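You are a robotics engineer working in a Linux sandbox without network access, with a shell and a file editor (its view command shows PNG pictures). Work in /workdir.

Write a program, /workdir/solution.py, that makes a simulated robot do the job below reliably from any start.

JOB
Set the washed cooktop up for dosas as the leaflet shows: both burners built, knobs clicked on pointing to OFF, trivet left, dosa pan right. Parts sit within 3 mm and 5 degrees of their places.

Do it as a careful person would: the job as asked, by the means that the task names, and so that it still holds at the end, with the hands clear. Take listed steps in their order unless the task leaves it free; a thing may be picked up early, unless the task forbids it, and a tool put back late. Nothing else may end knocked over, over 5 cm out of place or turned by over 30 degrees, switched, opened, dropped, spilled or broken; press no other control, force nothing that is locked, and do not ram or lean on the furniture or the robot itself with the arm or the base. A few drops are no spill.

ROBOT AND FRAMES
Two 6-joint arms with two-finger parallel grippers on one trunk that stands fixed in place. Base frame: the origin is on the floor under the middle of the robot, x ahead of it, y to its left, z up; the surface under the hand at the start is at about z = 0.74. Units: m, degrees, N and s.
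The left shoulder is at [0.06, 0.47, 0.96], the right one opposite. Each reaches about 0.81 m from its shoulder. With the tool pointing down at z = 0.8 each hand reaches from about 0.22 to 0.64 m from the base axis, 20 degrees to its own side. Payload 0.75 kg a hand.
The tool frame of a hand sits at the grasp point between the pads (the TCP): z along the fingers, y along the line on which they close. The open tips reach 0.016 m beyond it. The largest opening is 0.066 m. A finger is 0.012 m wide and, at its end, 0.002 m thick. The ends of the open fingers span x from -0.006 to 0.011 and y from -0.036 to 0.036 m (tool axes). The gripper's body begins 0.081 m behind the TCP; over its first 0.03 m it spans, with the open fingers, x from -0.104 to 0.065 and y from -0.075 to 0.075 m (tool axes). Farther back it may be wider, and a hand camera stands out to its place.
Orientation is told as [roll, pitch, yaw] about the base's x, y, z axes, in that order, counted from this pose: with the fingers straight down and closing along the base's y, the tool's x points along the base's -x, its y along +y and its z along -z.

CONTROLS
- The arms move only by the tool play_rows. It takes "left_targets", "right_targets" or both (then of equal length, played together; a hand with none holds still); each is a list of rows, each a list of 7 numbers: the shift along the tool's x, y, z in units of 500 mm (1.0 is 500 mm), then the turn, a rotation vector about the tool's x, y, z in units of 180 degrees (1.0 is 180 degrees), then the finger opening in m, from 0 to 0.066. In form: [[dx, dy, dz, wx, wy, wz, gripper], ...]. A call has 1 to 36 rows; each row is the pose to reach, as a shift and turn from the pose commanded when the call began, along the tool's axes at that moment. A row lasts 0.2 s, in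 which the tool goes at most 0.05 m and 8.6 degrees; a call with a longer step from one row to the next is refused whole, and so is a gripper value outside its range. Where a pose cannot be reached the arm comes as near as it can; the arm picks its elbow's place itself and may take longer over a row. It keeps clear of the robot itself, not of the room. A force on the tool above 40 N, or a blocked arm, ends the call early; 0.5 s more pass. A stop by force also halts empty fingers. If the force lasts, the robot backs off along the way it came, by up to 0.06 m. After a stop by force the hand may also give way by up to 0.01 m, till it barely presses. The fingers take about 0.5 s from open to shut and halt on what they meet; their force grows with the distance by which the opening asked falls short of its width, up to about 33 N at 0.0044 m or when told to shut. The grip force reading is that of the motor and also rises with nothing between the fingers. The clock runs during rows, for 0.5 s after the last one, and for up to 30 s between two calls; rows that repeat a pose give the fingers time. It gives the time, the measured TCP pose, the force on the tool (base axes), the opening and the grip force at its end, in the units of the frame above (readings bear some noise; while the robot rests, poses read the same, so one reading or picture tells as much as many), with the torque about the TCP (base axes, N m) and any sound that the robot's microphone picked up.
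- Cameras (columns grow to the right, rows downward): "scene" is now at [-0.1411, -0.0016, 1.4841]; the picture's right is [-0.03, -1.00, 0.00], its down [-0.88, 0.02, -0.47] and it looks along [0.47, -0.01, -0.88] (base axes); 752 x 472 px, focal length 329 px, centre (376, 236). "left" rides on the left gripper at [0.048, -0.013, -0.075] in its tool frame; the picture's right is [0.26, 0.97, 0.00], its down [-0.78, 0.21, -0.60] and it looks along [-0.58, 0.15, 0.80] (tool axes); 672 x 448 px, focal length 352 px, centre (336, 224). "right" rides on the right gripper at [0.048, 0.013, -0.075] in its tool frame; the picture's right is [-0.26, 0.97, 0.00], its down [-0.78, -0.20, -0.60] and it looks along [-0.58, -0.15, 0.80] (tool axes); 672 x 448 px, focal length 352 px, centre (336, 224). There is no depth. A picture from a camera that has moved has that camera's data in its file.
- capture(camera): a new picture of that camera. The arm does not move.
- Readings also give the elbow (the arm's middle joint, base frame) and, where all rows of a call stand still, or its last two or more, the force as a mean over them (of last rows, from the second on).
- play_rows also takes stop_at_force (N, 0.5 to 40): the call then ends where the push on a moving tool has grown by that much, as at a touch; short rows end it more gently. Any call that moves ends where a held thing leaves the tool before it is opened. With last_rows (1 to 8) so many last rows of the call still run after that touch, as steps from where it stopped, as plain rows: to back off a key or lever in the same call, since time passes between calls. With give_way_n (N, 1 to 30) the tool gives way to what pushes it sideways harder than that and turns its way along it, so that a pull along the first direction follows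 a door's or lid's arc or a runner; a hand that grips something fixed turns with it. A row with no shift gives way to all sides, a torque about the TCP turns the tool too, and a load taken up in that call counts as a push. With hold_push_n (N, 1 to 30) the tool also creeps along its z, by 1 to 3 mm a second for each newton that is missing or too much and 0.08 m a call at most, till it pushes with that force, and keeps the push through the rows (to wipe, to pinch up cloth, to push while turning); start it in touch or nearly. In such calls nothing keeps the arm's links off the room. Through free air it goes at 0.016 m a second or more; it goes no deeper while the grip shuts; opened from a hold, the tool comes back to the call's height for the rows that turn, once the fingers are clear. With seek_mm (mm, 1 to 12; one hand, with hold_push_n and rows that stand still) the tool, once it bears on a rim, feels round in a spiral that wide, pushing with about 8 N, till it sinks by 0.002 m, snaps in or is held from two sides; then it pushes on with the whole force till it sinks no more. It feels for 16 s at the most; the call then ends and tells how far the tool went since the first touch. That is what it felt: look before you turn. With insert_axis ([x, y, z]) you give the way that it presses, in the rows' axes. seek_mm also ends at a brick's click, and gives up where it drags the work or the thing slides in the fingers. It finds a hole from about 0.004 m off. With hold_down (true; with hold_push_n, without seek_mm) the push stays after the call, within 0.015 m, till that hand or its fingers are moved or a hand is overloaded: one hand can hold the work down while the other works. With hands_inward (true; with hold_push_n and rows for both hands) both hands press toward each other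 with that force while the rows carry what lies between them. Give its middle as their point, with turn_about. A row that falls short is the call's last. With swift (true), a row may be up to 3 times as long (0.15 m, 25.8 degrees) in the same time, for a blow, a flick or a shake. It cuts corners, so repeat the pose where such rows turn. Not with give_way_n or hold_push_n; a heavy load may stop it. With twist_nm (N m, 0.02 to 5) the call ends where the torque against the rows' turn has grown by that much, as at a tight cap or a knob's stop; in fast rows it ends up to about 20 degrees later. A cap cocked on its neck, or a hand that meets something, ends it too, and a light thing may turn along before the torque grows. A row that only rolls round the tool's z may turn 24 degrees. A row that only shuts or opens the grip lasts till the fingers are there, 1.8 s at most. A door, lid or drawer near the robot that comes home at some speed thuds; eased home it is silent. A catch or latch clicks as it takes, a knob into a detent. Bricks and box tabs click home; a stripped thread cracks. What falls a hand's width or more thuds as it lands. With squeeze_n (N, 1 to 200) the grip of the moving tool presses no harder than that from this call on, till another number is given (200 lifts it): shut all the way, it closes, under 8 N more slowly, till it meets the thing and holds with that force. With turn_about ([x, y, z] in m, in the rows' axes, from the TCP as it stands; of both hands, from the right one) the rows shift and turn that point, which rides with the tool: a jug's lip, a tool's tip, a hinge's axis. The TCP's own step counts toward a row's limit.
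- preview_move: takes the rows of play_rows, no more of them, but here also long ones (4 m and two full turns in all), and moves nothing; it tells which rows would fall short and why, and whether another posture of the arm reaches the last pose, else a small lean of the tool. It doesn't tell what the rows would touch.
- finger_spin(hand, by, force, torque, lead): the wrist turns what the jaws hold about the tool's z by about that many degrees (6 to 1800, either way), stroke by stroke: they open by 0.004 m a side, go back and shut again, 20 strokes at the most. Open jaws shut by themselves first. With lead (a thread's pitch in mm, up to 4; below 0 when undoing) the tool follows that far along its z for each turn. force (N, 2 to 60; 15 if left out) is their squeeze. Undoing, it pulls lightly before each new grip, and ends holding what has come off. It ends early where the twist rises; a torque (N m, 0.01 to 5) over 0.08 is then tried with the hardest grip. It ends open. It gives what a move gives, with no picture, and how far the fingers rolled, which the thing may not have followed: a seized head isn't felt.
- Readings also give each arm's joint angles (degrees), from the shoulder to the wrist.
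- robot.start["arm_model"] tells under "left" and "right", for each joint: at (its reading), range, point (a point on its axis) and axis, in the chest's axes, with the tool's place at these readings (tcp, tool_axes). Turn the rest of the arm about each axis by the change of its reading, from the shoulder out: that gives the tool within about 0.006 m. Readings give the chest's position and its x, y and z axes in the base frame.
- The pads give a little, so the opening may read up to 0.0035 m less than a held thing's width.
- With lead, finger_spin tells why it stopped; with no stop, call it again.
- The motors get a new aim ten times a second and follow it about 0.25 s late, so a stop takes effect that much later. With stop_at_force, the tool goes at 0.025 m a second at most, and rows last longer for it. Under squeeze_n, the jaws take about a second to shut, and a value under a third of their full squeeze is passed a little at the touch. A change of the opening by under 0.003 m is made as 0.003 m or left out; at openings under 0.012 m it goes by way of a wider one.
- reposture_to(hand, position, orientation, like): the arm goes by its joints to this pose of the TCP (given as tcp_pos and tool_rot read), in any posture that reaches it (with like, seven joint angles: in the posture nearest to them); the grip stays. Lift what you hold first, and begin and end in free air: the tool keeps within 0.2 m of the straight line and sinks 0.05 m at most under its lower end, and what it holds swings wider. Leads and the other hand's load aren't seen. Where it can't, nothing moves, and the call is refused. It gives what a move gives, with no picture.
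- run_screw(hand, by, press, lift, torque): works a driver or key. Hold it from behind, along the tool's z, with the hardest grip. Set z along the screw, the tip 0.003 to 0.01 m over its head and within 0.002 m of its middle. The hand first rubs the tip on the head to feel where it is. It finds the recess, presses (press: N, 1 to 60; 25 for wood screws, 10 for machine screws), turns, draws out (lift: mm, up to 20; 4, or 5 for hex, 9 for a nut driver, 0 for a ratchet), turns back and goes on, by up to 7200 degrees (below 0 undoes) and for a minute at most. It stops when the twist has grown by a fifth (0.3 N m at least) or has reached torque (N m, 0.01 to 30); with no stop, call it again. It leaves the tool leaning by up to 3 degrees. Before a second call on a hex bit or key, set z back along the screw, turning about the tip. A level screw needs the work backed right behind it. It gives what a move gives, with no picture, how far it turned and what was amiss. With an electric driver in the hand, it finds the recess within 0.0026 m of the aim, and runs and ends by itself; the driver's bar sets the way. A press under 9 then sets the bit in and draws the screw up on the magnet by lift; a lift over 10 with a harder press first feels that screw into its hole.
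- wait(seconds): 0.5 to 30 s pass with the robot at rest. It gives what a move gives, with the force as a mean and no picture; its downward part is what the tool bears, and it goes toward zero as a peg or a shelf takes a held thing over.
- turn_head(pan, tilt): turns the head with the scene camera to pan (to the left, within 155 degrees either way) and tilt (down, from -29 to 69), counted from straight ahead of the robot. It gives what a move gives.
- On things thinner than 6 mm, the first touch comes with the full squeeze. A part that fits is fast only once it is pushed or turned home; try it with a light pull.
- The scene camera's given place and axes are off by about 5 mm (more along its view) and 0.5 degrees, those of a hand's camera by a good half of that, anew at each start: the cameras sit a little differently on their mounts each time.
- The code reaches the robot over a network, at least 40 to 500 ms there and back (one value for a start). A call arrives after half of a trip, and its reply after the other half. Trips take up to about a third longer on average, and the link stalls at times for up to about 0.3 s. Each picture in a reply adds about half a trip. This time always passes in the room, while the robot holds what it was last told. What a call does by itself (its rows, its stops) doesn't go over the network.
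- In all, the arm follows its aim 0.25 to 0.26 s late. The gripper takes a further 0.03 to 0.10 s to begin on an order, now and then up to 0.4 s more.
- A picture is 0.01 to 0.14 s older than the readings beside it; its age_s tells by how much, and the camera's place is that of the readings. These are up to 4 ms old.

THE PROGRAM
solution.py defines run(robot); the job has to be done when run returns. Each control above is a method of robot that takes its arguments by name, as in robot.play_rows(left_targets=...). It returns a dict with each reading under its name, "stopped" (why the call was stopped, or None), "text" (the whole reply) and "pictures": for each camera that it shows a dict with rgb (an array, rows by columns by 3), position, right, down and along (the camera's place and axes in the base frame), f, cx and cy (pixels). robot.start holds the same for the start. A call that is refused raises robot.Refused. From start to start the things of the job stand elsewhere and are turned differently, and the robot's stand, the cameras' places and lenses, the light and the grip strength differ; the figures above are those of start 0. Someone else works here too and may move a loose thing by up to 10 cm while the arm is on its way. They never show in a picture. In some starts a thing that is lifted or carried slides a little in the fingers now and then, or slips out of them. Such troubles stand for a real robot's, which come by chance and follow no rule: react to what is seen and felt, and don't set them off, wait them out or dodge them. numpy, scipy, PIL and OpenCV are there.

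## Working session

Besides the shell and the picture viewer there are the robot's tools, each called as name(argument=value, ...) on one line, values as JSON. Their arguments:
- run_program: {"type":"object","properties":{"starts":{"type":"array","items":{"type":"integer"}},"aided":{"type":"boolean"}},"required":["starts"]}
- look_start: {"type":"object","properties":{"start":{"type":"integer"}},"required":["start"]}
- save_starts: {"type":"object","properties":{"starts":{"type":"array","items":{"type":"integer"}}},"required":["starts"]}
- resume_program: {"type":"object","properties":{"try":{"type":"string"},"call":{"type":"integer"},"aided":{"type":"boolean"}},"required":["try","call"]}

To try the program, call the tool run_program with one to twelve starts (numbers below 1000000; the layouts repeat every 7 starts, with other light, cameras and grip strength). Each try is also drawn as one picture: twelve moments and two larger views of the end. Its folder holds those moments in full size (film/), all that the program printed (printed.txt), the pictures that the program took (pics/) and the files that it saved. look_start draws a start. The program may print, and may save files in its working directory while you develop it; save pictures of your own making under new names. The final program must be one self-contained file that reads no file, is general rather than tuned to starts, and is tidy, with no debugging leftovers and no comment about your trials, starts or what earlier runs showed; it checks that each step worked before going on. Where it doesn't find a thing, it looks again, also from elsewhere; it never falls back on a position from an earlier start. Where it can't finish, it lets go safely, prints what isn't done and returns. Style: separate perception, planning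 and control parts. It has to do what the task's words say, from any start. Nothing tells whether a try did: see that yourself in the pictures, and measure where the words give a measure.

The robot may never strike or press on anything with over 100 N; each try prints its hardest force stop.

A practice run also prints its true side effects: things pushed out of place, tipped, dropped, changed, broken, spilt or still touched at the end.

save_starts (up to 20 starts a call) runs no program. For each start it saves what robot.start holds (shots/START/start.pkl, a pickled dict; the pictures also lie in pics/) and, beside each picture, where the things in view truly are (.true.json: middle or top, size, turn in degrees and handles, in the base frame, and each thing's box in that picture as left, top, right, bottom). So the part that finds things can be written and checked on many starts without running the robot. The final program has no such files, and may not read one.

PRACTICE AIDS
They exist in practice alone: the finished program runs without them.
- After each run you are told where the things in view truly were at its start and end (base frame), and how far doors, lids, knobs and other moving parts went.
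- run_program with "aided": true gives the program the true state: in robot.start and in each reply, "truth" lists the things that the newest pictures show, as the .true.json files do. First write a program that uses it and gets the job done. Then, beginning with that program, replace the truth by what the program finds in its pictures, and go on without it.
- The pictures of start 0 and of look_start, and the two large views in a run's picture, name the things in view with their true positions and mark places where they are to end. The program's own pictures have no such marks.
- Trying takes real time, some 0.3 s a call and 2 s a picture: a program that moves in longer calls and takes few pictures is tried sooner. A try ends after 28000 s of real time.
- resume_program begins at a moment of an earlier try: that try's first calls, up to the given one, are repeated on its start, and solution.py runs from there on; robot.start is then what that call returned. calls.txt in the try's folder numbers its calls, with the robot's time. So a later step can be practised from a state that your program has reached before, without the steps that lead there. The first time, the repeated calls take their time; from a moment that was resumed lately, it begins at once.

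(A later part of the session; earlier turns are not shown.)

```bash
cd /workdir; cat dev/p2_gripper.py dev/p3_kinematics.py dev/p6_search.py dev/p7_paths.py
```

```text
from p1_edges import *  #dev

SIDES = {"left": 1, "right": -1}
MOUNT_SPREAD = spread((2.0, 2.0, 4.5), 0.3)


def nominal_mount(side):
    """The hand camera's pose in the tool frame, as built."""
    axes = Rotation.from_euler("ZYZ", [165.167 * side, 36.6, -90], degrees=True).as_matrix()
    return pose((0.0484, -0.0127 * side, -0.0744), axes)


def paint_hull(mask, picture, points):
    """Marks the convex hull of points that are given in the camera's frame."""
    near = 0.01
    ahead, behind = points[points[:, 2] >= near], points[points[:, 2] < near]
    if len(ahead) == 0:
        return
    share = (ahead[:, None, 2:] - near) / (ahead[:, None, 2:] - behind[None, :, 2:])
    cuts = ahead[:, None] + share * (behind[None] - ahead[:, None])
    pixels = np.clip(picture.project(np.vstack([ahead, cuts.reshape(-1, 3)])), -3e4, 3e4)
    cv2.fillConvexPoly(mask, cv2.convexHull(np.int32(np.rint(pixels))), 1)


def widened(mask, radius):
    return cv2.dilate(mask, cv2.getStructuringElement(cv2.MORPH_ELLIPSE, (2 * radius + 1,) * 2))


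class Fingers:
    """Both fingers in the tool frame. Their points are (x, outward from the pad, z) in mm."""
    roughness = 0.0
    TIP = ((9.0, -0.25, 16), (-0.6, -0.25, 16))
    FRONT = ((-0.6, -0.25, 16), (-21.05, 5.5, -40))
    RIDGE = ((8.97, 2.54, 16), (16.4, 18.5, -20.8))
    BLADE = TIP + (RIDGE[0], (20.3, 26.8, -40), (21, 4, -40), (-30, 8, -64), (-25, 27, -50))
    KNUCKLE = tuple((x, y, z) for y in (4, 25) for x, z in
                    ((21, -40), (27, -43.5), (30, -50), (28, -57), (21, -62), (8, -72), (-25, -66)))

    def __init__(self, gap):
        self.gap = gap

    def points(self, corners, side):
        return (np.array(corners) * MM + [0, self.gap / 2, 0]) * [1, side, 1]

    def outline(self, eye):
        lines = []
        for side in (-1, 1):
            lines.append(segment(*self.points(self.RIDGE, side), (0.5, side, 0.5), 1))
            if side * eye[1] < self.gap / 2 - 4 * MM:
                lines.append(segment(*self.points(self.TIP, side), UP, 1, weight=3.0, step=0.6 * MM))
                lines.append(segment(*self.points(self.FRONT, side), (-1, 0, 0), 1))
        return Outline.join(lines)

    def cover(self, picture, placed):
        mask = np.zeros_like(picture.blocked)
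        for side in (-1, 1):
            for corners in (self.BLADE, self.KNUCKLE):
                paint_hull(mask, picture, apply(placed, self.points(corners, side)))
        return mask
from p2_gripper import *  #dev

# ======================================================================================
# The arms' kinematics. Joints, in degrees: waist, shoulder, elbow, forearm roll, wrist, tool roll.
# ======================================================================================

UPPER_ARM, ELBOW_BEND = math.hypot(0.3, 0.06), math.degrees(math.atan2(0.06, 0.3))
FOREARM, HAND = 0.3, 0.1997
JOINT_RANGE = np.array([(-170, 170), (-100, 68), (22, 172), (-155, 155), (12, 122), (-168, 168)], float)
TOOL_IN_WRIST = np.array([[0.0, 0.0, 1.0], [0.0, 1.0, 0.0], [-1.0, 0.0, 0.0]])


class Linkage:
    """One arm's ideal chain from the shoulder to the TCP."""

    def __init__(self, side, shoulder):
        self.side, self.shoulder = side, np.asarray(shoulder, float)

    def tool(self, joints):
        waist, shoulder, elbow, roll, wrist, spin = joints
        heading = rot_z(-self.side * waist)
        forearm = heading @ rot_y(shoulder + elbow - 90)
        hand = forearm @ rot_x(-self.side * roll) @ rot_y(wrist) @ rot_x(-self.side * spin)
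        upper = heading @ rot_y(shoulder + ELBOW_BEND)
        position = self.shoulder + UPPER_ARM * upper[:, 2] + FOREARM * forearm[:, 0] + HAND * hand[:, 0]
        return pose(position, hand @ TOOL_IN_WRIST)

    def joints(self, tool):
        """The joints for a tool pose; beyond its reach the arm is stretched out toward it."""
        x, y, z = tool[:3, 3] - HAND * tool[:3, 2] - self.shoulder
        reach = min(max(math.sqrt(x * x + y * y + z * z), 0.02), UPPER_ARM + FOREARM - 1e-6)
        heading, rise = math.atan2(y, x) / DEG, math.atan2(z, math.hypot(x, y)) / DEG
        lift = math.acos((UPPER_ARM ** 2 + reach ** 2 - FOREARM ** 2) / (2 * UPPER_ARM * reach)) / DEG
        pitch = math.acos((FOREARM ** 2 + reach ** 2 - UPPER_ARM ** 2) / (2 * FOREARM * reach)) / DEG - rise
        shoulder = 90 - rise - lift - ELBOW_BEND
        hand = (rot_z(heading) @ rot_y(pitch)).T @ tool[:3, :3] @ TOOL_IN_WRIST.T
        roll, spin = math.atan2(hand[1, 0], -hand[2, 0]) / DEG, math.atan2(hand[0, 1], hand[0, 2]) / DEG
        wrist = math.acos(max(-1.0, min(1.0, hand[0, 0]))) / DEG
        return np.array([-self.side * heading, shoulder, pitch + 90 - shoulder,
                         -self.side * roll, wrist, -self.side * spin])

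    def jacobian(self, joints):
        """The TCP's shift for each degree of each joint."""
        here = self.tool(joints)[:3, 3]
        return np.array([(self.tool(joints + 0.01 * step)[:3, 3] - here) / 0.01 for step in np.eye(6)]).T


def joint_margin(joints):
    """Degrees between the joints and the nearest end of their working ranges."""
    return float(min((joints - JOINT_RANGE[:, 0]).min(), (JOINT_RANGE[:, 1] - joints).min()))


def gravity_sag(joints):
    """How far the arm's own weight turns each soft joint from its aim."""
    pitch = (joints[1] + joints[2] - 90) * DEG
    upper, fore, hand = math.sin((joints[1] + ELBOW_BEND) * DEG), math.cos(pitch), math.cos(pitch + joints[4] * DEG)
    return np.array([0, 0.96 * upper + 0.59 * fore + 0.15 * hand, 0.57 * fore + 0.12 * hand, 0, 0.07, 0])


def joint_friction(joints):
    """How far each joint trails its aim through friction."""
    return np.array([0.24, 0.25 + 0.44 * abs(gravity_sag(joints)[1]), 0.47, 0.17, 0.13, 0.32])
from p5_world import *  #dev

# ======================================================================================
# Perception 4: searching a picture for parts whose place isn't known.
# ======================================================================================

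TABLE_X, TABLE_Y, TILE = (0.15, 0.95), (-0.8, 0.7), 0.1


@dataclass
class Sighting:
    shape: Part
    pose: np.ndarray
    merit: float


def floors(world, points):
    """The height of the table or the cooktop at these points."""
    x, y, _ = apply(inverse(world.cooktop.pose), points).T
    on_top = (Cooktop.FRONT < x) & (x < Cooktop.BACK) & (np.abs(y) < Cooktop.HALF_WIDTH)
    return world.table_height + on_top * Cooktop.ABOVE_TABLE


def scan_tile(world, view, shape, middle, mask):
    """The best-matching (score, pose) of a shape within one tile of the table or the cooktop."""
    picture, from_base = view.picture, inverse(view.eye)
    pixel_size = norm(apply(from_base, middle)) / picture.focal
    radius = int(np.clip(np.rint(3.2 * MM / pixel_size), 1, 5))
    steps = np.linspace(-TILE / 2, TILE / 2, int(TILE / (1.5 * radius * pixel_size)) + 2)
    places = middle + block(steps, steps, (0,))
    places = places[np.abs(floors(world, places) - middle[2]) < MM]
    places = places[picture.shows(picture.project(apply(from_base, places)), picture.blocked * 0, border=-60)]
    best = (0.0, None)
    for yaw in shape.scan_turns if len(places) else ():
        placed = from_base @ flat_pose(*middle, yaw)
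        trace = Trace(picture, shape.outline(inverse(placed)[:3, 3]), placed, whole=True, most=90)
        if len(trace.pixels) < 8:
            continue
        pixels = picture.project(np.float32(trace.points) + np.float32((places - middle) @ from_base[:3, :3].T)[:, None])
        seen = picture.shows(pixels, mask) * trace.weight / trace.weight.sum()
        scores = (edge_strength(picture, trace, pixels, radius) * seen).sum(1) / np.maximum(seen.sum(1), 0.7)
        if scores.max() > best[0]:
            best = (scores.max(), flat_pose(*places[scores.argmax()], yaw))
    return best


def sight(view, shape, near, mask):
    """Fits the shape close to a pose, whichever way it is turned."""
    covariance = spread((4, 4, 2), (0.6, 0.6, 8 if shape.period else 0.1))
    fits = [locate(view.picture, shape, inverse(view.eye) @ near @ flat_pose(0, 0, 0, yaw), covariance, mask, count=2)
            for yaw in range(0, shape.period or 1, 30)]
    fit = max(fits, key=lambda fit: fit.merit)
    whole = Trace(view.picture, shape.outline(inverse(fit.pose)[:3, 3]), fit.pose, whole=True).weight.sum()
    found = view.eye @ fit.pose
    merit = fit.support * min(fit.length / (0.6 * whole + 1e-6), 1) / shape.least_support
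    return Sighting(shape, flat_pose(*found[:2, 3], near[2, 3], yaw_of(found)), merit)


def search(world, view, shape, near=None, reach=0.17, count=4):
    """Sightings of a shape anywhere in the picture, or within `reach` of a point."""
    tiles = block(np.arange(*TABLE_X, TILE), np.arange(*TABLE_Y, TILE), (0,)) + [TILE / 2, TILE / 2, 0]
    if near is not None:
        tiles = tiles[np.hypot(*(tiles - near)[:, :2].T) < reach + TILE / 2]
    levels = {height: world.hidden(view, height + shape.height, lambda thing: thing is world.cooktop)
              for height in (world.table_height, world.cooktop.pose[2, 3])}
    peaks = [(*scan_tile(world, view, shape, tile + height * UP, mask), mask)
             for tile in tiles for height, mask in levels.items()
             if norm(tile + height * UP - view.eye[:3, 3]) < 14 * shape.radius + 0.6]
    tried, sightings = [], []
    for score, where, mask in sorted(peaks, key=lambda peak: -peak[0]):
        if score < 0.2 or len(tried) == count or taken(world, shape, where):
            continue
        if all(norm((where - other)[:3, 3]) > 0.015 for other in tried):
            found = sight(view, shape, where, mask)
            tried.append(found.pose)
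            log("  sighting", shape.name, found.pose[:3, 3] / MM, score, found.merit)  #dev
            rivals = {type(part.shape): part.shape for part in world.parts
                      if 0.7 < part.shape.radius / shape.radius < 1.4 and type(part.shape) is not type(shape)}
            if found.merit >= view.camera.least_merit and all(
                    sight(view, rival, found.pose, mask).merit < found.merit for rival in rivals.values()):
                sightings.append(found)
    return sorted(sightings, key=lambda sighting: -sighting.merit)


def taken(world, shape, where):
    """Whether a known part already lies there."""
    return any(norm((part.pose - where)[:2, 3]) < 0.55 * (part.shape.radius + shape.radius)
               and (type(part.shape) is type(shape) or abs(part.pose[2, 3] - where[2, 3]) < 0.004)
               for part in world.parts if part.pose is not None and part.holder is None)


def discover(world, view, near=None):
    """Searches a picture for the parts that are missing."""
    for kind in dict.fromkeys(type(part.shape) for part in world.parts if part.pose is None):
        missing = [part for part in world.parts if part.pose is None and type(part.shape) is kind]
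        for sighting in search(world, view, missing[0].shape, near, count=2 + len(missing)):
            if missing and not taken(world, sighting.shape, sighting.pose):
                world.put(missing[0], sighting.pose, leeway(sighting.shape, (8, 8, 1.5), 0.4, 4))
                if world.observe(view, missing[0]):
                    log("found", sighting.shape.name, missing[0].pose[:3, 3] / MM, yaw_of(missing[0].pose), sighting.merit)  #dev
                    missing.pop(0)
                else:
                    missing[0].pose = None
from p6_search import *  #dev

# ======================================================================================
# Planning 1: what stands in the way, and paths that keep clear of it.
# ======================================================================================

OPEN = 0.066


def lattice(xs, ys, zs, step=0.015):
    axes = [np.linspace(low, high, int(np.ceil((high - low) / step)) + 1) for low, high in (xs, ys, zs)]
    return block(*axes)


def shell(xs, ys, zs):
    points = lattice(xs, ys, zs)
    return points[np.isclose(points[:, :, None], np.array([xs, ys, zs])).any((1, 2))]


BODY = np.vstack([shell((-0.104, 0.065), (-0.075, 0.075), (-0.115, -0.081)),
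                  shell((0.03, 0.07), (-0.035, 0.035), (-0.1, -0.066)),
                  lattice((-0.11, 0.07), (-0.06, 0.06), (-0.15, -0.15), 0.03),
                  lattice((-0.05, 0.05), (-0.05, 0.05), (-0.24, -0.24), 0.05)])


def finger_points(gap):
    """Points along the edges of both fingers, in the tool frame."""
    tip = np.array([(-0.6, 0, 16), (9, 0, 16), (9, 2.5, 16), (-0.6, 2.5, 16)])
    root = np.array([(-21, 5, -40), (21, 5, -40), (21, 27, -40), (-21, 27, -40)])
    points = np.vstack([tip + share * (root - tip) for share in (0, 0.1, 0.2, 0.35, 0.5, 0.75, 1, 1.25)])
    return np.vstack([Fingers(gap).points(points, side) for side in (-1, 1)])


class Relief:
    """The height of the table and of all that stands on it, as a map."""
    CELL, CORNER, SIZE = 0.0025, np.array([-0.3, -1.0]), (600, 800)

    def __init__(self, world, without=()):
        cooktop = world.cooktop.pose
        self.heights = np.full(self.SIZE, world.table_height, np.float32)
        self.paint(apply(cooktop, Cooktop.hulls[0]))
        for y in (-Cooktop.BURNER_Y, Cooktop.BURNER_Y):
            self.paint(apply(cooktop, rim_points(Cooktop.WELL_RADIUS, Cooktop.SOCKET_TOP, 40, (0, y))), sunk=True)
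            self.paint(apply(cooktop, rim_points(0.004, 0.017, 8, (Cooktop.DIAL_X, y))))
        for hull in Cooktop.SURROUNDINGS:
            self.paint(apply(cooktop, hull))
        for hull in (PLATFORM, *ARM_BASES):
            self.paint(hull)
        for part in world.parts:
            if part.pose is not None and part.holder is None and part not in without:
                for hull in part.shape.hulls:
                    self.paint(apply(part.pose, hull))
        self._widened = {}

    def cells(self, points):
        return np.rint((points[..., :2] - self.CORNER) / self.CELL).astype(np.int32)

    def paint(self, hull, sunk=False):
        cells = self.cells(hull).clip(0, np.subtract(self.SIZE, 1))
        low, high = cells.min(0), cells.max(0) + 1
        patch, top = self.heights[low[0]:high[0], low[1]:high[1]], hull[:, 2].max()
        mask = np.zeros(patch.shape, np.uint8)
        cv2.fillConvexPoly(mask, cv2.convexHull(np.int32((cells - low)[:, ::-1])), 1)
        patch[(mask > 0) & (sunk | (patch < top))] = top

    def above(self, points, berth):
        """The points' heights over the highest thing within `berth` of each."""
        radius = round(berth / self.CELL)
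        if radius not in self._widened:
            self._widened[radius] = widened(self.heights, radius)
        cells = self.cells(points).clip(0, np.subtract(self.SIZE, 1))
        return points[..., 2] - self._widened[radius][cells[..., 0], cells[..., 1]]


def leg_through(hand, tools):
    """The joints through tool poses that lie close together, or None if they leave the arm's range."""
    leg = [hand.joints_for(tool) for tool in tools]
    margins = [joint_margin(joints) for joints in leg]
    if not min(margins) > min(margins[0] - 2, -4) or np.abs(np.diff(leg, axis=0)).max() > 60:
        return None
    return np.array(leg)


def straight(hand, first, last):
    shift, rotation = last[:3, 3] - first[:3, 3], turn_vector(first[:3, :3].T @ last[:3, :3])
    shares = np.linspace(0, 1, 2 + int(norm(shift) / 0.02 + norm(rotation) / 0.15))
    return leg_through(hand, [pose(first[:3, 3] + s * shift, first[:3, :3] @ turn(s * rotation)) for s in shares])


def sweep(hand, first, last, steady=False):
    """The joints from one pose to another at an even height; if `steady`, with no more tilting than is needed."""
    ends = [hand.joints_for(first), hand.joints_for(last)]
    if joint_margin(ends[1]) < -4:
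        return None
    leg = []
    for share in np.linspace(0, 1, 3 + int(np.abs(ends[1] - ends[0]).max() / 5)):
        joints = ends[0] + share * (ends[1] - ends[0])
        tool = hand.tool(joints)
        if steady:
            wrist, level = apply(tool, (0, 0, -HAND)), unit(first[2, :3] + share * (last[2, :3] - first[2, :3]))
            axes = turn(np.cross(tool[:3, :3] @ level, UP)) @ tool[:3, :3]
            tool = pose(wrist + HAND * axes[:, 2], axes)
        tool[2, 3] = first[2, 3] + share * (last[2, 3] - first[2, 3])
        evened = hand.joints_for(tool)
        leg.append(evened if joint_margin(evened) > -4 and np.abs(evened - joints).max() < 40 else joints)
    return np.array(leg)


def raised(hand, tool, height):
    """The pose lifted to a height, and drawn toward the shoulder where that is out of reach."""
    lifted = shifted(tool, UP * max(height - tool[2, 3], 0))
    inward = unit(hand.linkage.shoulder - apply(lifted, (0, 0, -HAND))) * [1, 1, 0]
    for back in np.arange(0, 0.1, 0.01):
        if joint_margin(hand.joints_for(shifted(lifted, back * inward))) > 0:
            return shifted(lifted, back * inward)
    return lifted


def route(hand, relief, first, last, carried=None, clearance=0.02):
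    """Legs that lead up, across as low as is clear, and down again; None if there are none."""
    points = np.vstack([BODY, finger_points(OPEN)])
    if carried is not None:
        points = np.vstack([points, apply(carried.pose, carried.shape.skin)])
    height = min(first[2, 3], last[2, 3])
    while height < 1.25:
        start, end = raised(hand, first, height), raised(hand, last, height)
        legs = [straight(hand, first, start), sweep(hand, start, end, carried is not None), straight(hand, end, last)]
        if any(leg is None for leg in legs):
            return None
        between = np.vstack([legs[1], (legs[1][1:] + legs[1][:-1]) / 2])
        room = min(relief.above(apply(hand.tool(joints), points), 0.015).min() for joints in between)
        if room >= clearance:
            return legs
        height += np.clip(clearance - room, 0.01, 0.03)
    return None


def way_out(relief, points, berth=0.0075):
    """The least level shift that brings these points out from under and beside whatever stands higher."""
    for distance in np.arange(0, 0.041, 0.005):
        shifts = [distance * rot_z(heading)[:, 0] for heading in range(0, 360, 20)]
        clear = [shift for shift in shifts if relief.above(points + shift, berth).min() > 0]
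        if clear:
            return clear[np.argmax(np.array(clear) @ np.mean(clear, axis=0))]
    return np.zeros(3)


def tool_facing(heading, tilt, spin):
    """Tool axes with the fingers leaning by `tilt` toward `heading`, then rolled by `spin`."""
    return rot_z(heading) @ rot_y(-tilt) @ rot_z(spin) @ FINGERS_DOWN


def heading_to(hand, point):
    x, y = point[:2] - hand.linkage.shoulder[:2]
    return math.atan2(y, x) / DEG


def viewpoints(hand, relief, target, distance, elevation=80, heading=None):
    """Tool poses, best first, from which the camera sees a point clear of the fingers."""
    sight = hand.mount[:3, :3] @ unit(np.array([0, -0.12, 1]))
    points, found = np.vstack([BODY, finger_points(OPEN)]), []
    for tilt in range(-30, 61, 10):
        for spin in range(-165, 166, 15):
            axes = tool_facing(heading_to(hand, target), tilt, spin)
            way = axes @ sight
            tool = pose(target - distance * way - axes @ hand.mount[:3, 3], axes)
            margin = joint_margin(hand.joints_for(tool))
            if margin > 3 and relief.above(apply(tool, points), 0.02).min() > 0.03:
                cost = abs(math.asin(-way[2]) / DEG - elevation) + 0.04 * abs(spin) + max(12 - margin, 0)
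                if heading is not None:
                    cost += 0.3 * abs(wrap(math.atan2(way[1], way[0]) / DEG - heading))
                found.append((cost, tool))
    return [tool for _, tool in sorted(found, key=lambda entry: entry[0])]
```

```bash
cd /workdir; cat dev/p8_grips.py dev/p8b_pan.py dev/p9_arm.py
```

```text
from p7_paths import *  #dev

# ======================================================================================
# Planning 2: which hand takes a part, how, and where it puts it.
# ======================================================================================

FINGERTIP, HALF_TIP = np.array([0.0042, 0.0, 0.016]), 0.0048
NEAR, FAR = 0.04, 0.12  # how far the hand stands back from a grip to look at the part


@dataclass
class Grip:
    """Tool poses in a part's frame: those it goes through in `taking` the part, the one it has while `holding` it,
    and those for `leaving` it, from the first touch on. It holds at the gap `width`; it comes and goes with `opening`."""
    taking: list
    holding: np.ndarray
    leaving: list
    width: float
    opening: float
    cost: float

    def turned(self, angle):
        spin = flat_pose(0, 0, 0, angle)
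        return replace(self, taking=[spin @ tool for tool in self.taking], holding=spin @ self.holding,
                       leaving=[spin @ tool for tool in self.leaving])


def backed(tool, distance):
    return shifted(tool, -distance * tool[:3, 2])


def grips(point, heading, width, opening, tilts, lean=0.0, depth=0.0, cost=0.0):
    """Grips across `heading`, tilted about the closing line and leaning along it; lengths in mm.
    The fingertips go `depth` past the point or, with no depth, down to its height."""
    found = []
    for tilt in tilts:
        for spin in (0, 180):
            axes = rot_z(heading) @ rot_x(lean) @ tool_facing(0, tilt, spin)
            tip = np.multiply(point, MM) + (depth * MM * axes[:, 2] if depth else HALF_TIP * abs(axes[2, 0]) * UP)
            tool = pose(tip - axes @ FINGERTIP, axes)
            found.append(Grip([tool], tool, [tool], width * MM, opening * MM, cost + (tilt / 25) ** 2))
    return found


def tray_grips(spin):
    """A tray's inner lip lies flat on the table. Rocking about the inner fingertip raises that side of the tray and
    works the lip up the pad. A tray hangs square to the fingers, so a hand that has to tilt to reach its place
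    lands it on one edge and lets it swing flat between the fingers."""
    def raising(x, z, angle):
        return hinge(np.array([x, 0, z]) * MM, rot_y(-angle))

    def taking(tilt):
        tool = grips((68, 0, 0), 90, 43, 52, (tilt,))[spin].holding
        return [raising(46.5, 0, angle) @ tool for angle in np.linspace(0, 23, 7)]

    def leaving(tilt):
        lip, rim, edge = apply(landed, np.array([(46.5, 0, 2), (89.5, 0, 10.5), (0, -87 * np.sign(tilt), 9)]) * MM)
        swings = [hinge(lip, turn(unit(rim - lip) * angle * DEG)) for angle in np.linspace(tilt, 0, 5 if tilt else 1)]
        return [shifted(swings[0] @ landed @ holding, edge - apply(swing, edge)) for swing in swings]

    holding, landed = grips((68, 0, 7), 90, 43, 52, (0,), lean=-17, depth=10.7)[spin].holding, raising(-88, 12, 3.5)
    takings = [(taking(tilt), (tilt / 7) ** 2) for tilt in (0, -5, 5, -10, 10)]
    leavings = [(leaving(tilt), (tilt / 20) ** 2) for tilt in range(-30, 31, 5)]
    return [Grip(take, holding, leave, 43 * MM, 52 * MM, first + last)
            for take, first in takings for leave, last in leavings]


GRIPS = {
    Cup: grips((0, 0, 55), 0, 57.4, 66, range(0, 41, 5), depth=10),
    Crown: grips((0, 0, 0.5), 0, 56.8, 66, range(0, 36, 5)),
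    Knob: grips((0, 0, 20.5), 0, 12, 24, range(-24, 25, 8)) + [
        grip for heading in range(0, 180, 15) for grip in grips((0, 0, 2), heading, 42, 54, (-20, 0, 20), cost=6)],
    Tray: tray_grips(0) + tray_grips(1),
    Support: grips((71, 0, 10.5), 90, 53.5, 66, range(-30, 31, 6)),
    Trivet: [grip for point, heading in (((48.2, -7, 0.5), 90), ((-48.4, -6, 0.5), 90), ((0, 42.7, 0.5), 0),
                                         ((0, -42.8, 0.5), 0))
             for grip in grips(point, heading, 17, 29, range(-24, 25, 8))],
}


def room(relief, tool, opening):
    """How near the gripper comes to anything, but for its fingertips to what lies under them."""
    body, fingers = apply(tool, BODY), apply(tool, finger_points(opening))
    for berth in (0.0175, 0.0125, 0.0075, 0.005, 0.0025):
        if relief.above(body, berth).min() > berth and relief.above(fingers, berth).min() > -0.008:
            return berth
    return 0.0


def posture_cost(joints):
    """Prefers postures far from the joints' ends and with a bent elbow, which is the steadier."""
    margin = joint_margin(joints)
    return np.inf if margin < 1 else (max(12 - margin, 0) / 6) ** 2 + (max(58 - joints[2], 0) / 14) ** 2


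def stance_cost(hand, relief, tools, opening):
    """How awkward it is to come to the first of these tool poses and to leave from the last; infinite if impossible."""
    cost = posture_cost(hand.joints_for(tools[0]))
    if np.isfinite(cost):
        cost = (cost + posture_cost(hand.joints_for(shifted(tools[-1], 0.05 * UP)))) / 2
    if not np.isfinite(cost):
        return np.inf
    tools = [backed(tools[0], NEAR), backed(tools[0], NEAR / 2), *tools[:-1:3], tools[-1]]
    leg = leg_through(hand, tools)
    if leg is None or min(map(joint_margin, leg)) < 0:
        return np.inf
    least = min(room(relief, tool, opening) for tool in tools)
    return cost + (0.01 / least) ** 2 if least else np.inf


@dataclass
class Move:
    hand: Hand
    grip: Grip
    goal: np.ndarray
    cost: float


class Stances:
    """For a part's pose: the cheapest of its like turns for each hand and grip, as (cost, turn)."""

    def __init__(self, relief, shape, part_pose):
        self.relief, self.shape, self.pose, self.known = relief, shape, part_pose, {}

    def best(self, hand, grip, taking):
        tools = grip.taking if taking else grip.leaving[::-1]
        key = (hand, np.array(tools).tobytes())
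            self.known[key] = min(
                (stance_cost(hand, self.relief, self.pose @ flat_pose(0, 0, 0, angle) @ tools, grip.opening), angle)
                for angle in range(0, 360, self.shape.period or 10))


def best_move(hands, source, target):
    """The cheapest way to bring a part from one pose to another with a single grip."""
    best = Move(None, None, None, np.inf)
    for hand in hands:
        if max(norm(end.pose[:3, 3] - hand.linkage.shoulder) for end in (source, target)) > 0.85:
            continue
        for grip in GRIPS[type(source.shape)]:
            leaving, last_turn = target.best(hand, grip, taking=False)
            if grip.cost + leaving < best.cost:
                taking, first_turn = source.best(hand, grip, taking=True)
                if grip.cost + leaving + taking < best.cost:
                    goal = target.pose @ flat_pose(0, 0, 0, last_turn - first_turn)
                    best = Move(hand, grip.turned(first_turn), goal, grip.cost + leaving + taking)
    return best


def plan_move(world, part, goal, stopovers, detour=6.0):
    """The next move toward the goal: straight there, or to a stopover for another grip or the other hand."""
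    relief, hands = Relief(world, [part]), world.hands.values()
    source, target = (Stances(relief, part.shape, end) for end in (part.pose, goal))
    best = best_move(hands, source, target)
    for stopover in stopovers if best.cost > detour + 4 else ():
        middle = Stances(relief, part.shape, stopover)
        first = best_move(hands, source, middle)
        if first.cost + detour < best.cost:
            cost = first.cost + detour + best_move(hands, middle, target).cost
            best = replace(first, cost=cost) if cost < best.cost else best
    return best if np.isfinite(best.cost) else None


def plan_adjustment(world, part, goal):
    """The best hand and grip for shifting a part that already lies at its goal."""
    stances = Stances(Relief(world, [part]), part.shape, part.pose)
    moves = []
    for hand in world.hands.values():
        for grip in GRIPS[type(part.shape)]:
            cost, angle = stances.best(hand, replace(grip, taking=grip.leaving[-1:]), taking=True)
            moves.append(Move(hand, grip.turned(angle), goal, grip.cost + cost))
    return min((move for move in moves if np.isfinite(move.cost)), key=lambda move: move.cost, default=None)
from p8_grips import *  #dev

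# ======================================================================================
# Planning 3: the pan. It takes two hands to bear it, but it lies where only the right one reaches.
# So that hand drags it to the mouth of the lane in front of the cooktop, stands it on its rim and
# pushes it up the lane, the table bearing it all the while. Then both hands lift it.
# The pan's x points to the ear that the right hand pinches.
# ======================================================================================

AXLE = 0.071  # dragged by one ear, the pan swings about a point this far beyond its middle
LANE_MOUTH = (PLATFORM[:, 0].max() + 0.155, -0.52)
LAUNCH_YAW, LANE_YAW, MEETING_Y = -73, -83, -0.17
EAR_GRIPS = grips((140, 0, 13), 0, 54, 66, (0, -15, 15))
RIM_GRIP = grips((112, 0, 14.5), 90, 4.7, 24, (0,), lean=47, depth=11)[0].turned(205)
WEDGE = 35


def ear_pinch(wedge):
    """The tool's pose for pinching the ear from its side. While the pan lies flat the hand has to come from
    above, with the ear wedged aslant between the fingers; it squares up as the pan is stood on its rim."""
    square = rot_y(-3.4) @ rot_z(200) @ rot_x(90)
    axes, overlap = square @ rot_x(wedge), 0.032
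    gap = overlap * math.tan(wedge * DEG) + 0.004 / math.cos(wedge * DEG)
    edge = np.array([0.15, 0, 0.0205]) - 0.021 * square[:, 2]
    return pose(edge + axes @ ((0, gap / 2, overlap) - FINGERTIP), axes)


EAR_PINCH = Grip([ear_pinch(WEDGE)], ear_pinch(0), [ear_pinch(0)], 4.5 * MM, 34 * MM, 0.0)


def dragged(start, goal, ear):
    """The pan's poses as an ear (1 or -1) is led round and then pulled, till its end of the pan is at the goal."""
    axle = apply(start, (-ear * AXLE, 0, 0))
    way = (apply(goal, (ear * AXLE, 0, 0)) - axle) * [1, 1, 0]
    swing = wrap(math.atan2(ear * way[1], ear * way[0]) / DEG - yaw_of(start))
    path = [hinge(axle, rot_z(angle)) @ start for angle in np.linspace(0, swing, 2 + int(abs(swing) / 6))]
    pull = way - 2 * AXLE * unit(way)
    return path + [shifted(path[-1], share * pull) for share in np.linspace(0, 1, 2 + int(norm(pull) / 0.02))[1:]]


def drag_grip(hand, relief, path, ear):
    """The best grip across an ear for leading the pan along a path, if there is one."""
    def cost(grip):
        return grip.cost + stance_cost(hand, relief, [step @ grip.holding for step in path], OPEN)

    best = min((grip.turned(90 - 90 * ear) for grip in EAR_GRIPS), key=cost)
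    return best if np.isfinite(cost(best)) else None


def launch_pose(world):
    return flat_pose(*LANE_MOUTH, world.table_height, LAUNCH_YAW)


def at_launch(world, where):
    miss = difference(launch_pose(world), where)
    return norm(miss[:2]) < 0.016 and abs(miss[5]) < 7 * DEG


def plan_drag(world, pan):
    """The grip and the pan's path for the first of the fewest drags that bring it to the lane's mouth."""
    relief = Relief(world, [pan])
    for ears in ((1,), (-1,), (1, -1), (-1, 1), (1, -1, 1), (-1, 1, -1)):
        here, drags = pan.pose, []
        for ear in ears:
            path = dragged(here, launch_pose(world), ear)
            clear = all(relief.above(apply(step, pan.shape.skin), 0.005).min() > -0.004 for step in path)
            here = path[-1]
            drags.append((clear and drag_grip(world.hands["right"], relief, path, ear), path))
        if at_launch(world, here) and all(grip for grip, _ in drags):
            return drags[0]
    return None


def attitude(yaw, pitch, roll):
    """The pan's axes with the pinched ear raised by `pitch` and the side toward the hand by `roll`."""
    return rot_z(yaw) @ rot_y(-pitch) @ rot_x(-roll)


def standing(shape, x, y, floor, *angles):
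    """The pan's pose with its lowest point at the height `floor`."""
    axes = attitude(*angles)
    return pose((x, y, floor - (shape.skin @ axes[2]).min()), axes)


def rolled(shape, start, floor, attitudes):
    """The pan's poses as it rolls through these attitudes without sliding."""
    path = [start]
    for axes in attitudes:
        low = shape.skin[np.argmin(shape.skin @ (axes + path[-1][:3, :3])[2])]
        x, y, _ = apply(path[-1], low) - axes @ low
        path.append(pose((x, y, floor - (shape.skin @ axes[2]).min()), axes))
    return path[1:]


def stepped(first, last, count):
    return np.linspace(first, last, count + 1)[1:]


def plan_rearing(world, pan):
    """Stages of standing the pan on its rim and pushing it up the lane: the load on the hand, and its poses.
    The pan's last pose comes with them."""
    corners = ((0, 0), (20, 20), (45, 45), (45, 75), (-10, 75))
    here, yaw, stages = pan.pose, yaw_of(pan.pose), []
    for first, last, load in zip(corners, corners[1:], (6.5, 6.0, 2.0, 0.0)):
        angles = stepped(first, last, 10)
        path = rolled(pan.shape, here, world.table_height, [attitude(yaw, *pair) for pair in angles])
        stages.append((load, [step @ ear_pinch(max(WEDGE - roll, 0)) for step, (_, roll) in zip(path, angles)]))
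        here = path[-1]
    lane = (PLATFORM[:, 0].max() + apply(world.cooktop.pose, (Cooktop.FRONT, 0, 0))[0]) / 2 - 0.01
    path = [standing(pan.shape, x, y, world.table_height, heading, *corners[-1])
            for x, y, heading in stepped((*here[:2, 3], yaw), (lane, MEETING_Y, LANE_YAW), 16)]
    return stages + [(-3.0, [step @ EAR_PINCH.holding for step in path])], path[-1]


def plan_carry(world, pan, goal):
    """The pan's poses from the lane to a place over its goal: up, then across while it is levelled."""
    yaw, pitch, roll = Rotation.from_matrix(pan.pose[:3, :3]).as_euler("ZYX", degrees=True) * [1, -1, -1]
    first = np.array([*pan.pose[:2, 3], apply(pan.pose, pan.shape.skin)[:, 2].min(), yaw, pitch, roll])
    last = np.array([*goal[:2, 3], goal[2, 3] + 0.028, yaw_of(goal), 0, 0])
    lifted = np.r_[first[:2], last[2] + 0.006, (first[3:] * 4 + last[3:]) / 5]
    return [[standing(pan.shape, *step) for step in stepped(a, b, 12)] for a, b in ((first, lifted), (lifted, last))]
from p8b_pan import *  #dev

# ======================================================================================
# Control 1: moving the soft arms.
# ======================================================================================

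JOINT_STIFFNESS = np.array([0.75, 4.6, 4.0, 0.18, 0.65, 0.18])  # N m a degree
STILL = np.array([0.07, 0.1, 0.12, 0.06, 0.06, 0.15])  # degrees; a joint that has less to go is left at rest
FAST, CARRY, SLOW, CREEP = 0.035, 0.026, 0.010, 0.004  # m a row


class Setback(Exception):
    """A step didn't go as planned; it may be tried again."""


class Link:
    """The robot's controls, with the newest readings and the sounds that were heard."""

    def __init__(self, robot):
        self.robot, self.readings, self.sounds = robot, robot.start, ""

    def call(self, control, **arguments):
        reply = getattr(self.robot, control)(**arguments)
        log_call(control, arguments, reply)  #dev
        self.sounds += str(reply.get("heard", ""))
        if "left_tcp_pos" in reply:
            self.readings = reply
        return reply

    def capture(self, camera):
        return Picture(self.call("capture", camera=camera)["pictures"][camera])


class Arm:
    """Leads each joint's aim ahead of where it is to be, by its sag and its friction."""

    def __init__(self, link, hand):
        self.link, self.hand, self.name = link, hand, hand.name
        self.aim = read_tool(link.readings, self.name)
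        self.opening = OPEN
        self.load = 0.0
        self.bias, self.extra_friction, self.last_ways = np.zeros((3, 6))

    @property
    def joints(self):
        return self.hand.linkage.joints(read_tool(self.link.readings, self.name))

    @property
    def tool(self):
        return self.hand.tool(self.joints)

    @property
    def gap(self):
        return self.link.readings[self.name + "_finger_gap"]

    def reposture(self, tool):
        angles = Rotation.from_matrix(tool[:3, :3] @ FINGERS_DOWN).as_euler("xyz", degrees=True)
        like = np.insert(self.hand.linkage.joints(tool), 2, 0)
        reply = self.link.call("reposture_to", hand=self.name, position=tool[:3, 3].tolist(),
                               orientation=angles.tolist(), like=like.tolist())
        self.aim = read_tool(reply, self.name) if reply["stopped"] else tool

    def row(self, aim):
        return [*(difference(self.aim, aim) / np.repeat([0.5, np.pi], 3)).tolist(), self.opening]

    def yielding(self, joints, force):
        """How far the joints give under a force at the TCP."""
        return self.hand.linkage.jacobian(joints).T @ force / DEG / JOINT_STIFFNESS

    def lead(self, joints, ways):
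        """How far the aim has to be ahead of joints that move these ways (1, -1, or 0 at rest)."""
        lead = ways * (joint_friction(joints) + self.extra_friction) - gravity_sag(joints) + self.bias
        return lead + self.yielding(joints, self.load * UP) if self.load else lead

    def aims_along(self, path):
        """The aims that take the joints along a path. At the end they let up, so that the joints don't creep on."""
        ways, aims = np.zeros(6), []
        for index, joints in enumerate(path):
            ahead = path[index:] - joints
            moves = np.abs(ahead) > STILL
            ways = np.where(moves.any(0), np.sign(ahead[moves.argmax(0), range(6)]), ways)
            if index == 0:
                aims.append(joints + self.lead(joints, 0.6 * ways))
            aims.append(joints + self.lead(joints, ways))
        self.last_ways = ways
        aims += [aims[-1], aims[-1], path[-1] + self.lead(path[-1], 0)]
        return [self.hand.linkage.tool(aim) for aim in aims]

    def learn(self, wanted):
        """Takes what a free move fell short by into the next one."""
        short = (wanted - self.joints) * np.abs(self.last_ways)
        log("  short", wanted - self.joints, self.last_ways.astype(int), "bias", self.bias, "fr", self.extra_friction)  #dev
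        self.bias = np.clip(self.bias + short - 0.8 * np.clip(short, -0.5, 0.5), -2, 2)
        self.extra_friction = np.clip(self.extra_friction + 0.1 * np.clip(short, -0.5, 0.5) * self.last_ways, -0.2, 0.4)

    def follow(self, legs, pace, **options):
        follow({self: legs}, pace, **options)

    def glide(self, target, pace, **options):
        self.follow([straight(self.hand, self.tool, target)], pace, **options)

    def settle(self, target, point=(0, 0, 0), tolerance=1.0 * MM, tries=5):
        """Corrects until a point of the tool is at its place, by the nimble wrist alone where that will do."""
        allowed = np.array([tolerance, tolerance, 4 * MM, 1.5 * DEG, 1.5 * DEG, 0.7 * DEG])

        def miss(joints):
            tool = self.hand.tool(joints)
            return np.r_[apply(tool, point) - apply(target, point),
                         turn_vector(tool[:3, :3] @ target[:3, :3].T)] / allowed

        stuck = 0
        for _ in range(tries):
            joints = self.joints
            log("  settle", miss(joints) * allowed / U6)  #dev
            if norm(miss(joints)[:2]) < 1 and np.abs(miss(joints)).max() < 1:
                return
            slopes = np.array([miss(joints + 0.01 * step) - miss(joints) for step in np.eye(6)[3:]]).T / 0.01
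            goal = joints - np.r_[0, 0, 0, np.linalg.lstsq(slopes, miss(joints), rcond=None)[0]]
            if np.abs(miss(goal)).max() < 0.75:
                self.follow([np.array([joints, goal])], CREEP)
            else:
                self.glide(target, CREEP)
            stuck += norm((miss(self.joints) * allowed)[:3]) > max(4 * MM, 0.75 * norm((miss(joints) * allowed)[:3]))
            if stuck == 2:
                raise Setback("the hand is blocked")
        log("  settle gave up", miss(self.joints) * allowed / U6)  #dev

    def set_opening(self, opening, rows=3, **options):
        self.opening = float(np.clip(opening, 0, OPEN))
        return play({self: [self.aim] * rows}, **options)


def play(moves, **options):
    """Plays rows that take each arm through its aims, in calls of the allowed length. Tells why they stopped, if so."""
    steps, previous = [], [arm.aim for arm in moves]
    for aims in zip(*moves.values()):
        strides = [difference(first, last) for first, last in zip(previous, aims)]
        count = 1 + int(max(max(norm(stride[:3]) / 0.048, norm(stride[3:]) / (8.3 * DEG)) for stride in strides))
        steps += [[first @ nudge(stride * (index + 1) / count) for first, stride in zip(previous, strides)]
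                  for index in range(count)]
        previous = aims
    link = next(iter(moves)).link
    for first in range(0, len(steps), 36):
        chunks = dict(zip(moves, zip(*steps[first:first + 36])))
        rows = {arm.name + "_targets": [arm.row(aim) for aim in chunk] for arm, chunk in chunks.items()}
        reply = link.call("play_rows", **rows, **options)
        for arm, chunk in chunks.items():
            arm.aim = read_tool(reply, arm.name) if reply["stopped"] else chunk[-1]
        if reply["stopped"]:
            return reply["stopped"]
    return None


def paced(arms, legs, pace):
    """The joints of legs that these arms go together, one set a row, starting and ending gently."""
    lengths = []
    for arm, leg in zip(arms, legs):
        tools = [arm.hand.linkage.tool(joints) for joints in leg]
        steps = [difference(first, last) for first, last in zip(tools, tools[1:])]
        lengths.append([max(norm(step[:3]), 0.27 * norm(step[3:]), 1e-9) for step in steps])
    rows = np.r_[0, np.cumsum(np.max(lengths, axis=0))] / pace
    count = int(np.ceil(rows[-1] + min(rows[-1], 2)))
    speeds = np.minimum(np.minimum(np.arange(count) + 1, count - np.arange(count)), 3)
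    marks = np.cumsum(speeds) / speeds.sum() * rows[-1]
    return [np.array([np.interp(marks, rows, column) for column in leg.T]).T for leg in legs]


def follow(routes, pace, free=True, **options):
    """Moves each arm along its legs of joints. The move is `free` if nothing holds the hands back."""
    if any(leg is None for legs in routes.values() for leg in legs):
        raise Setback("a pose is out of reach")
    stages = [paced(routes, legs, pace) for legs in zip(*routes.values()) if np.ptp(legs, axis=1).max() > 0.01]
    paths = {arm: np.vstack([arm.joints] + [stage[index] for stage in stages]) for index, arm in enumerate(routes)}
    if stopped := play({arm: arm.aims_along(path) for arm, path in paths.items()}, **options):
        raise Setback(stopped)
    for arm, path in paths.items() if free else ():
        arm.learn(path[-1])
```

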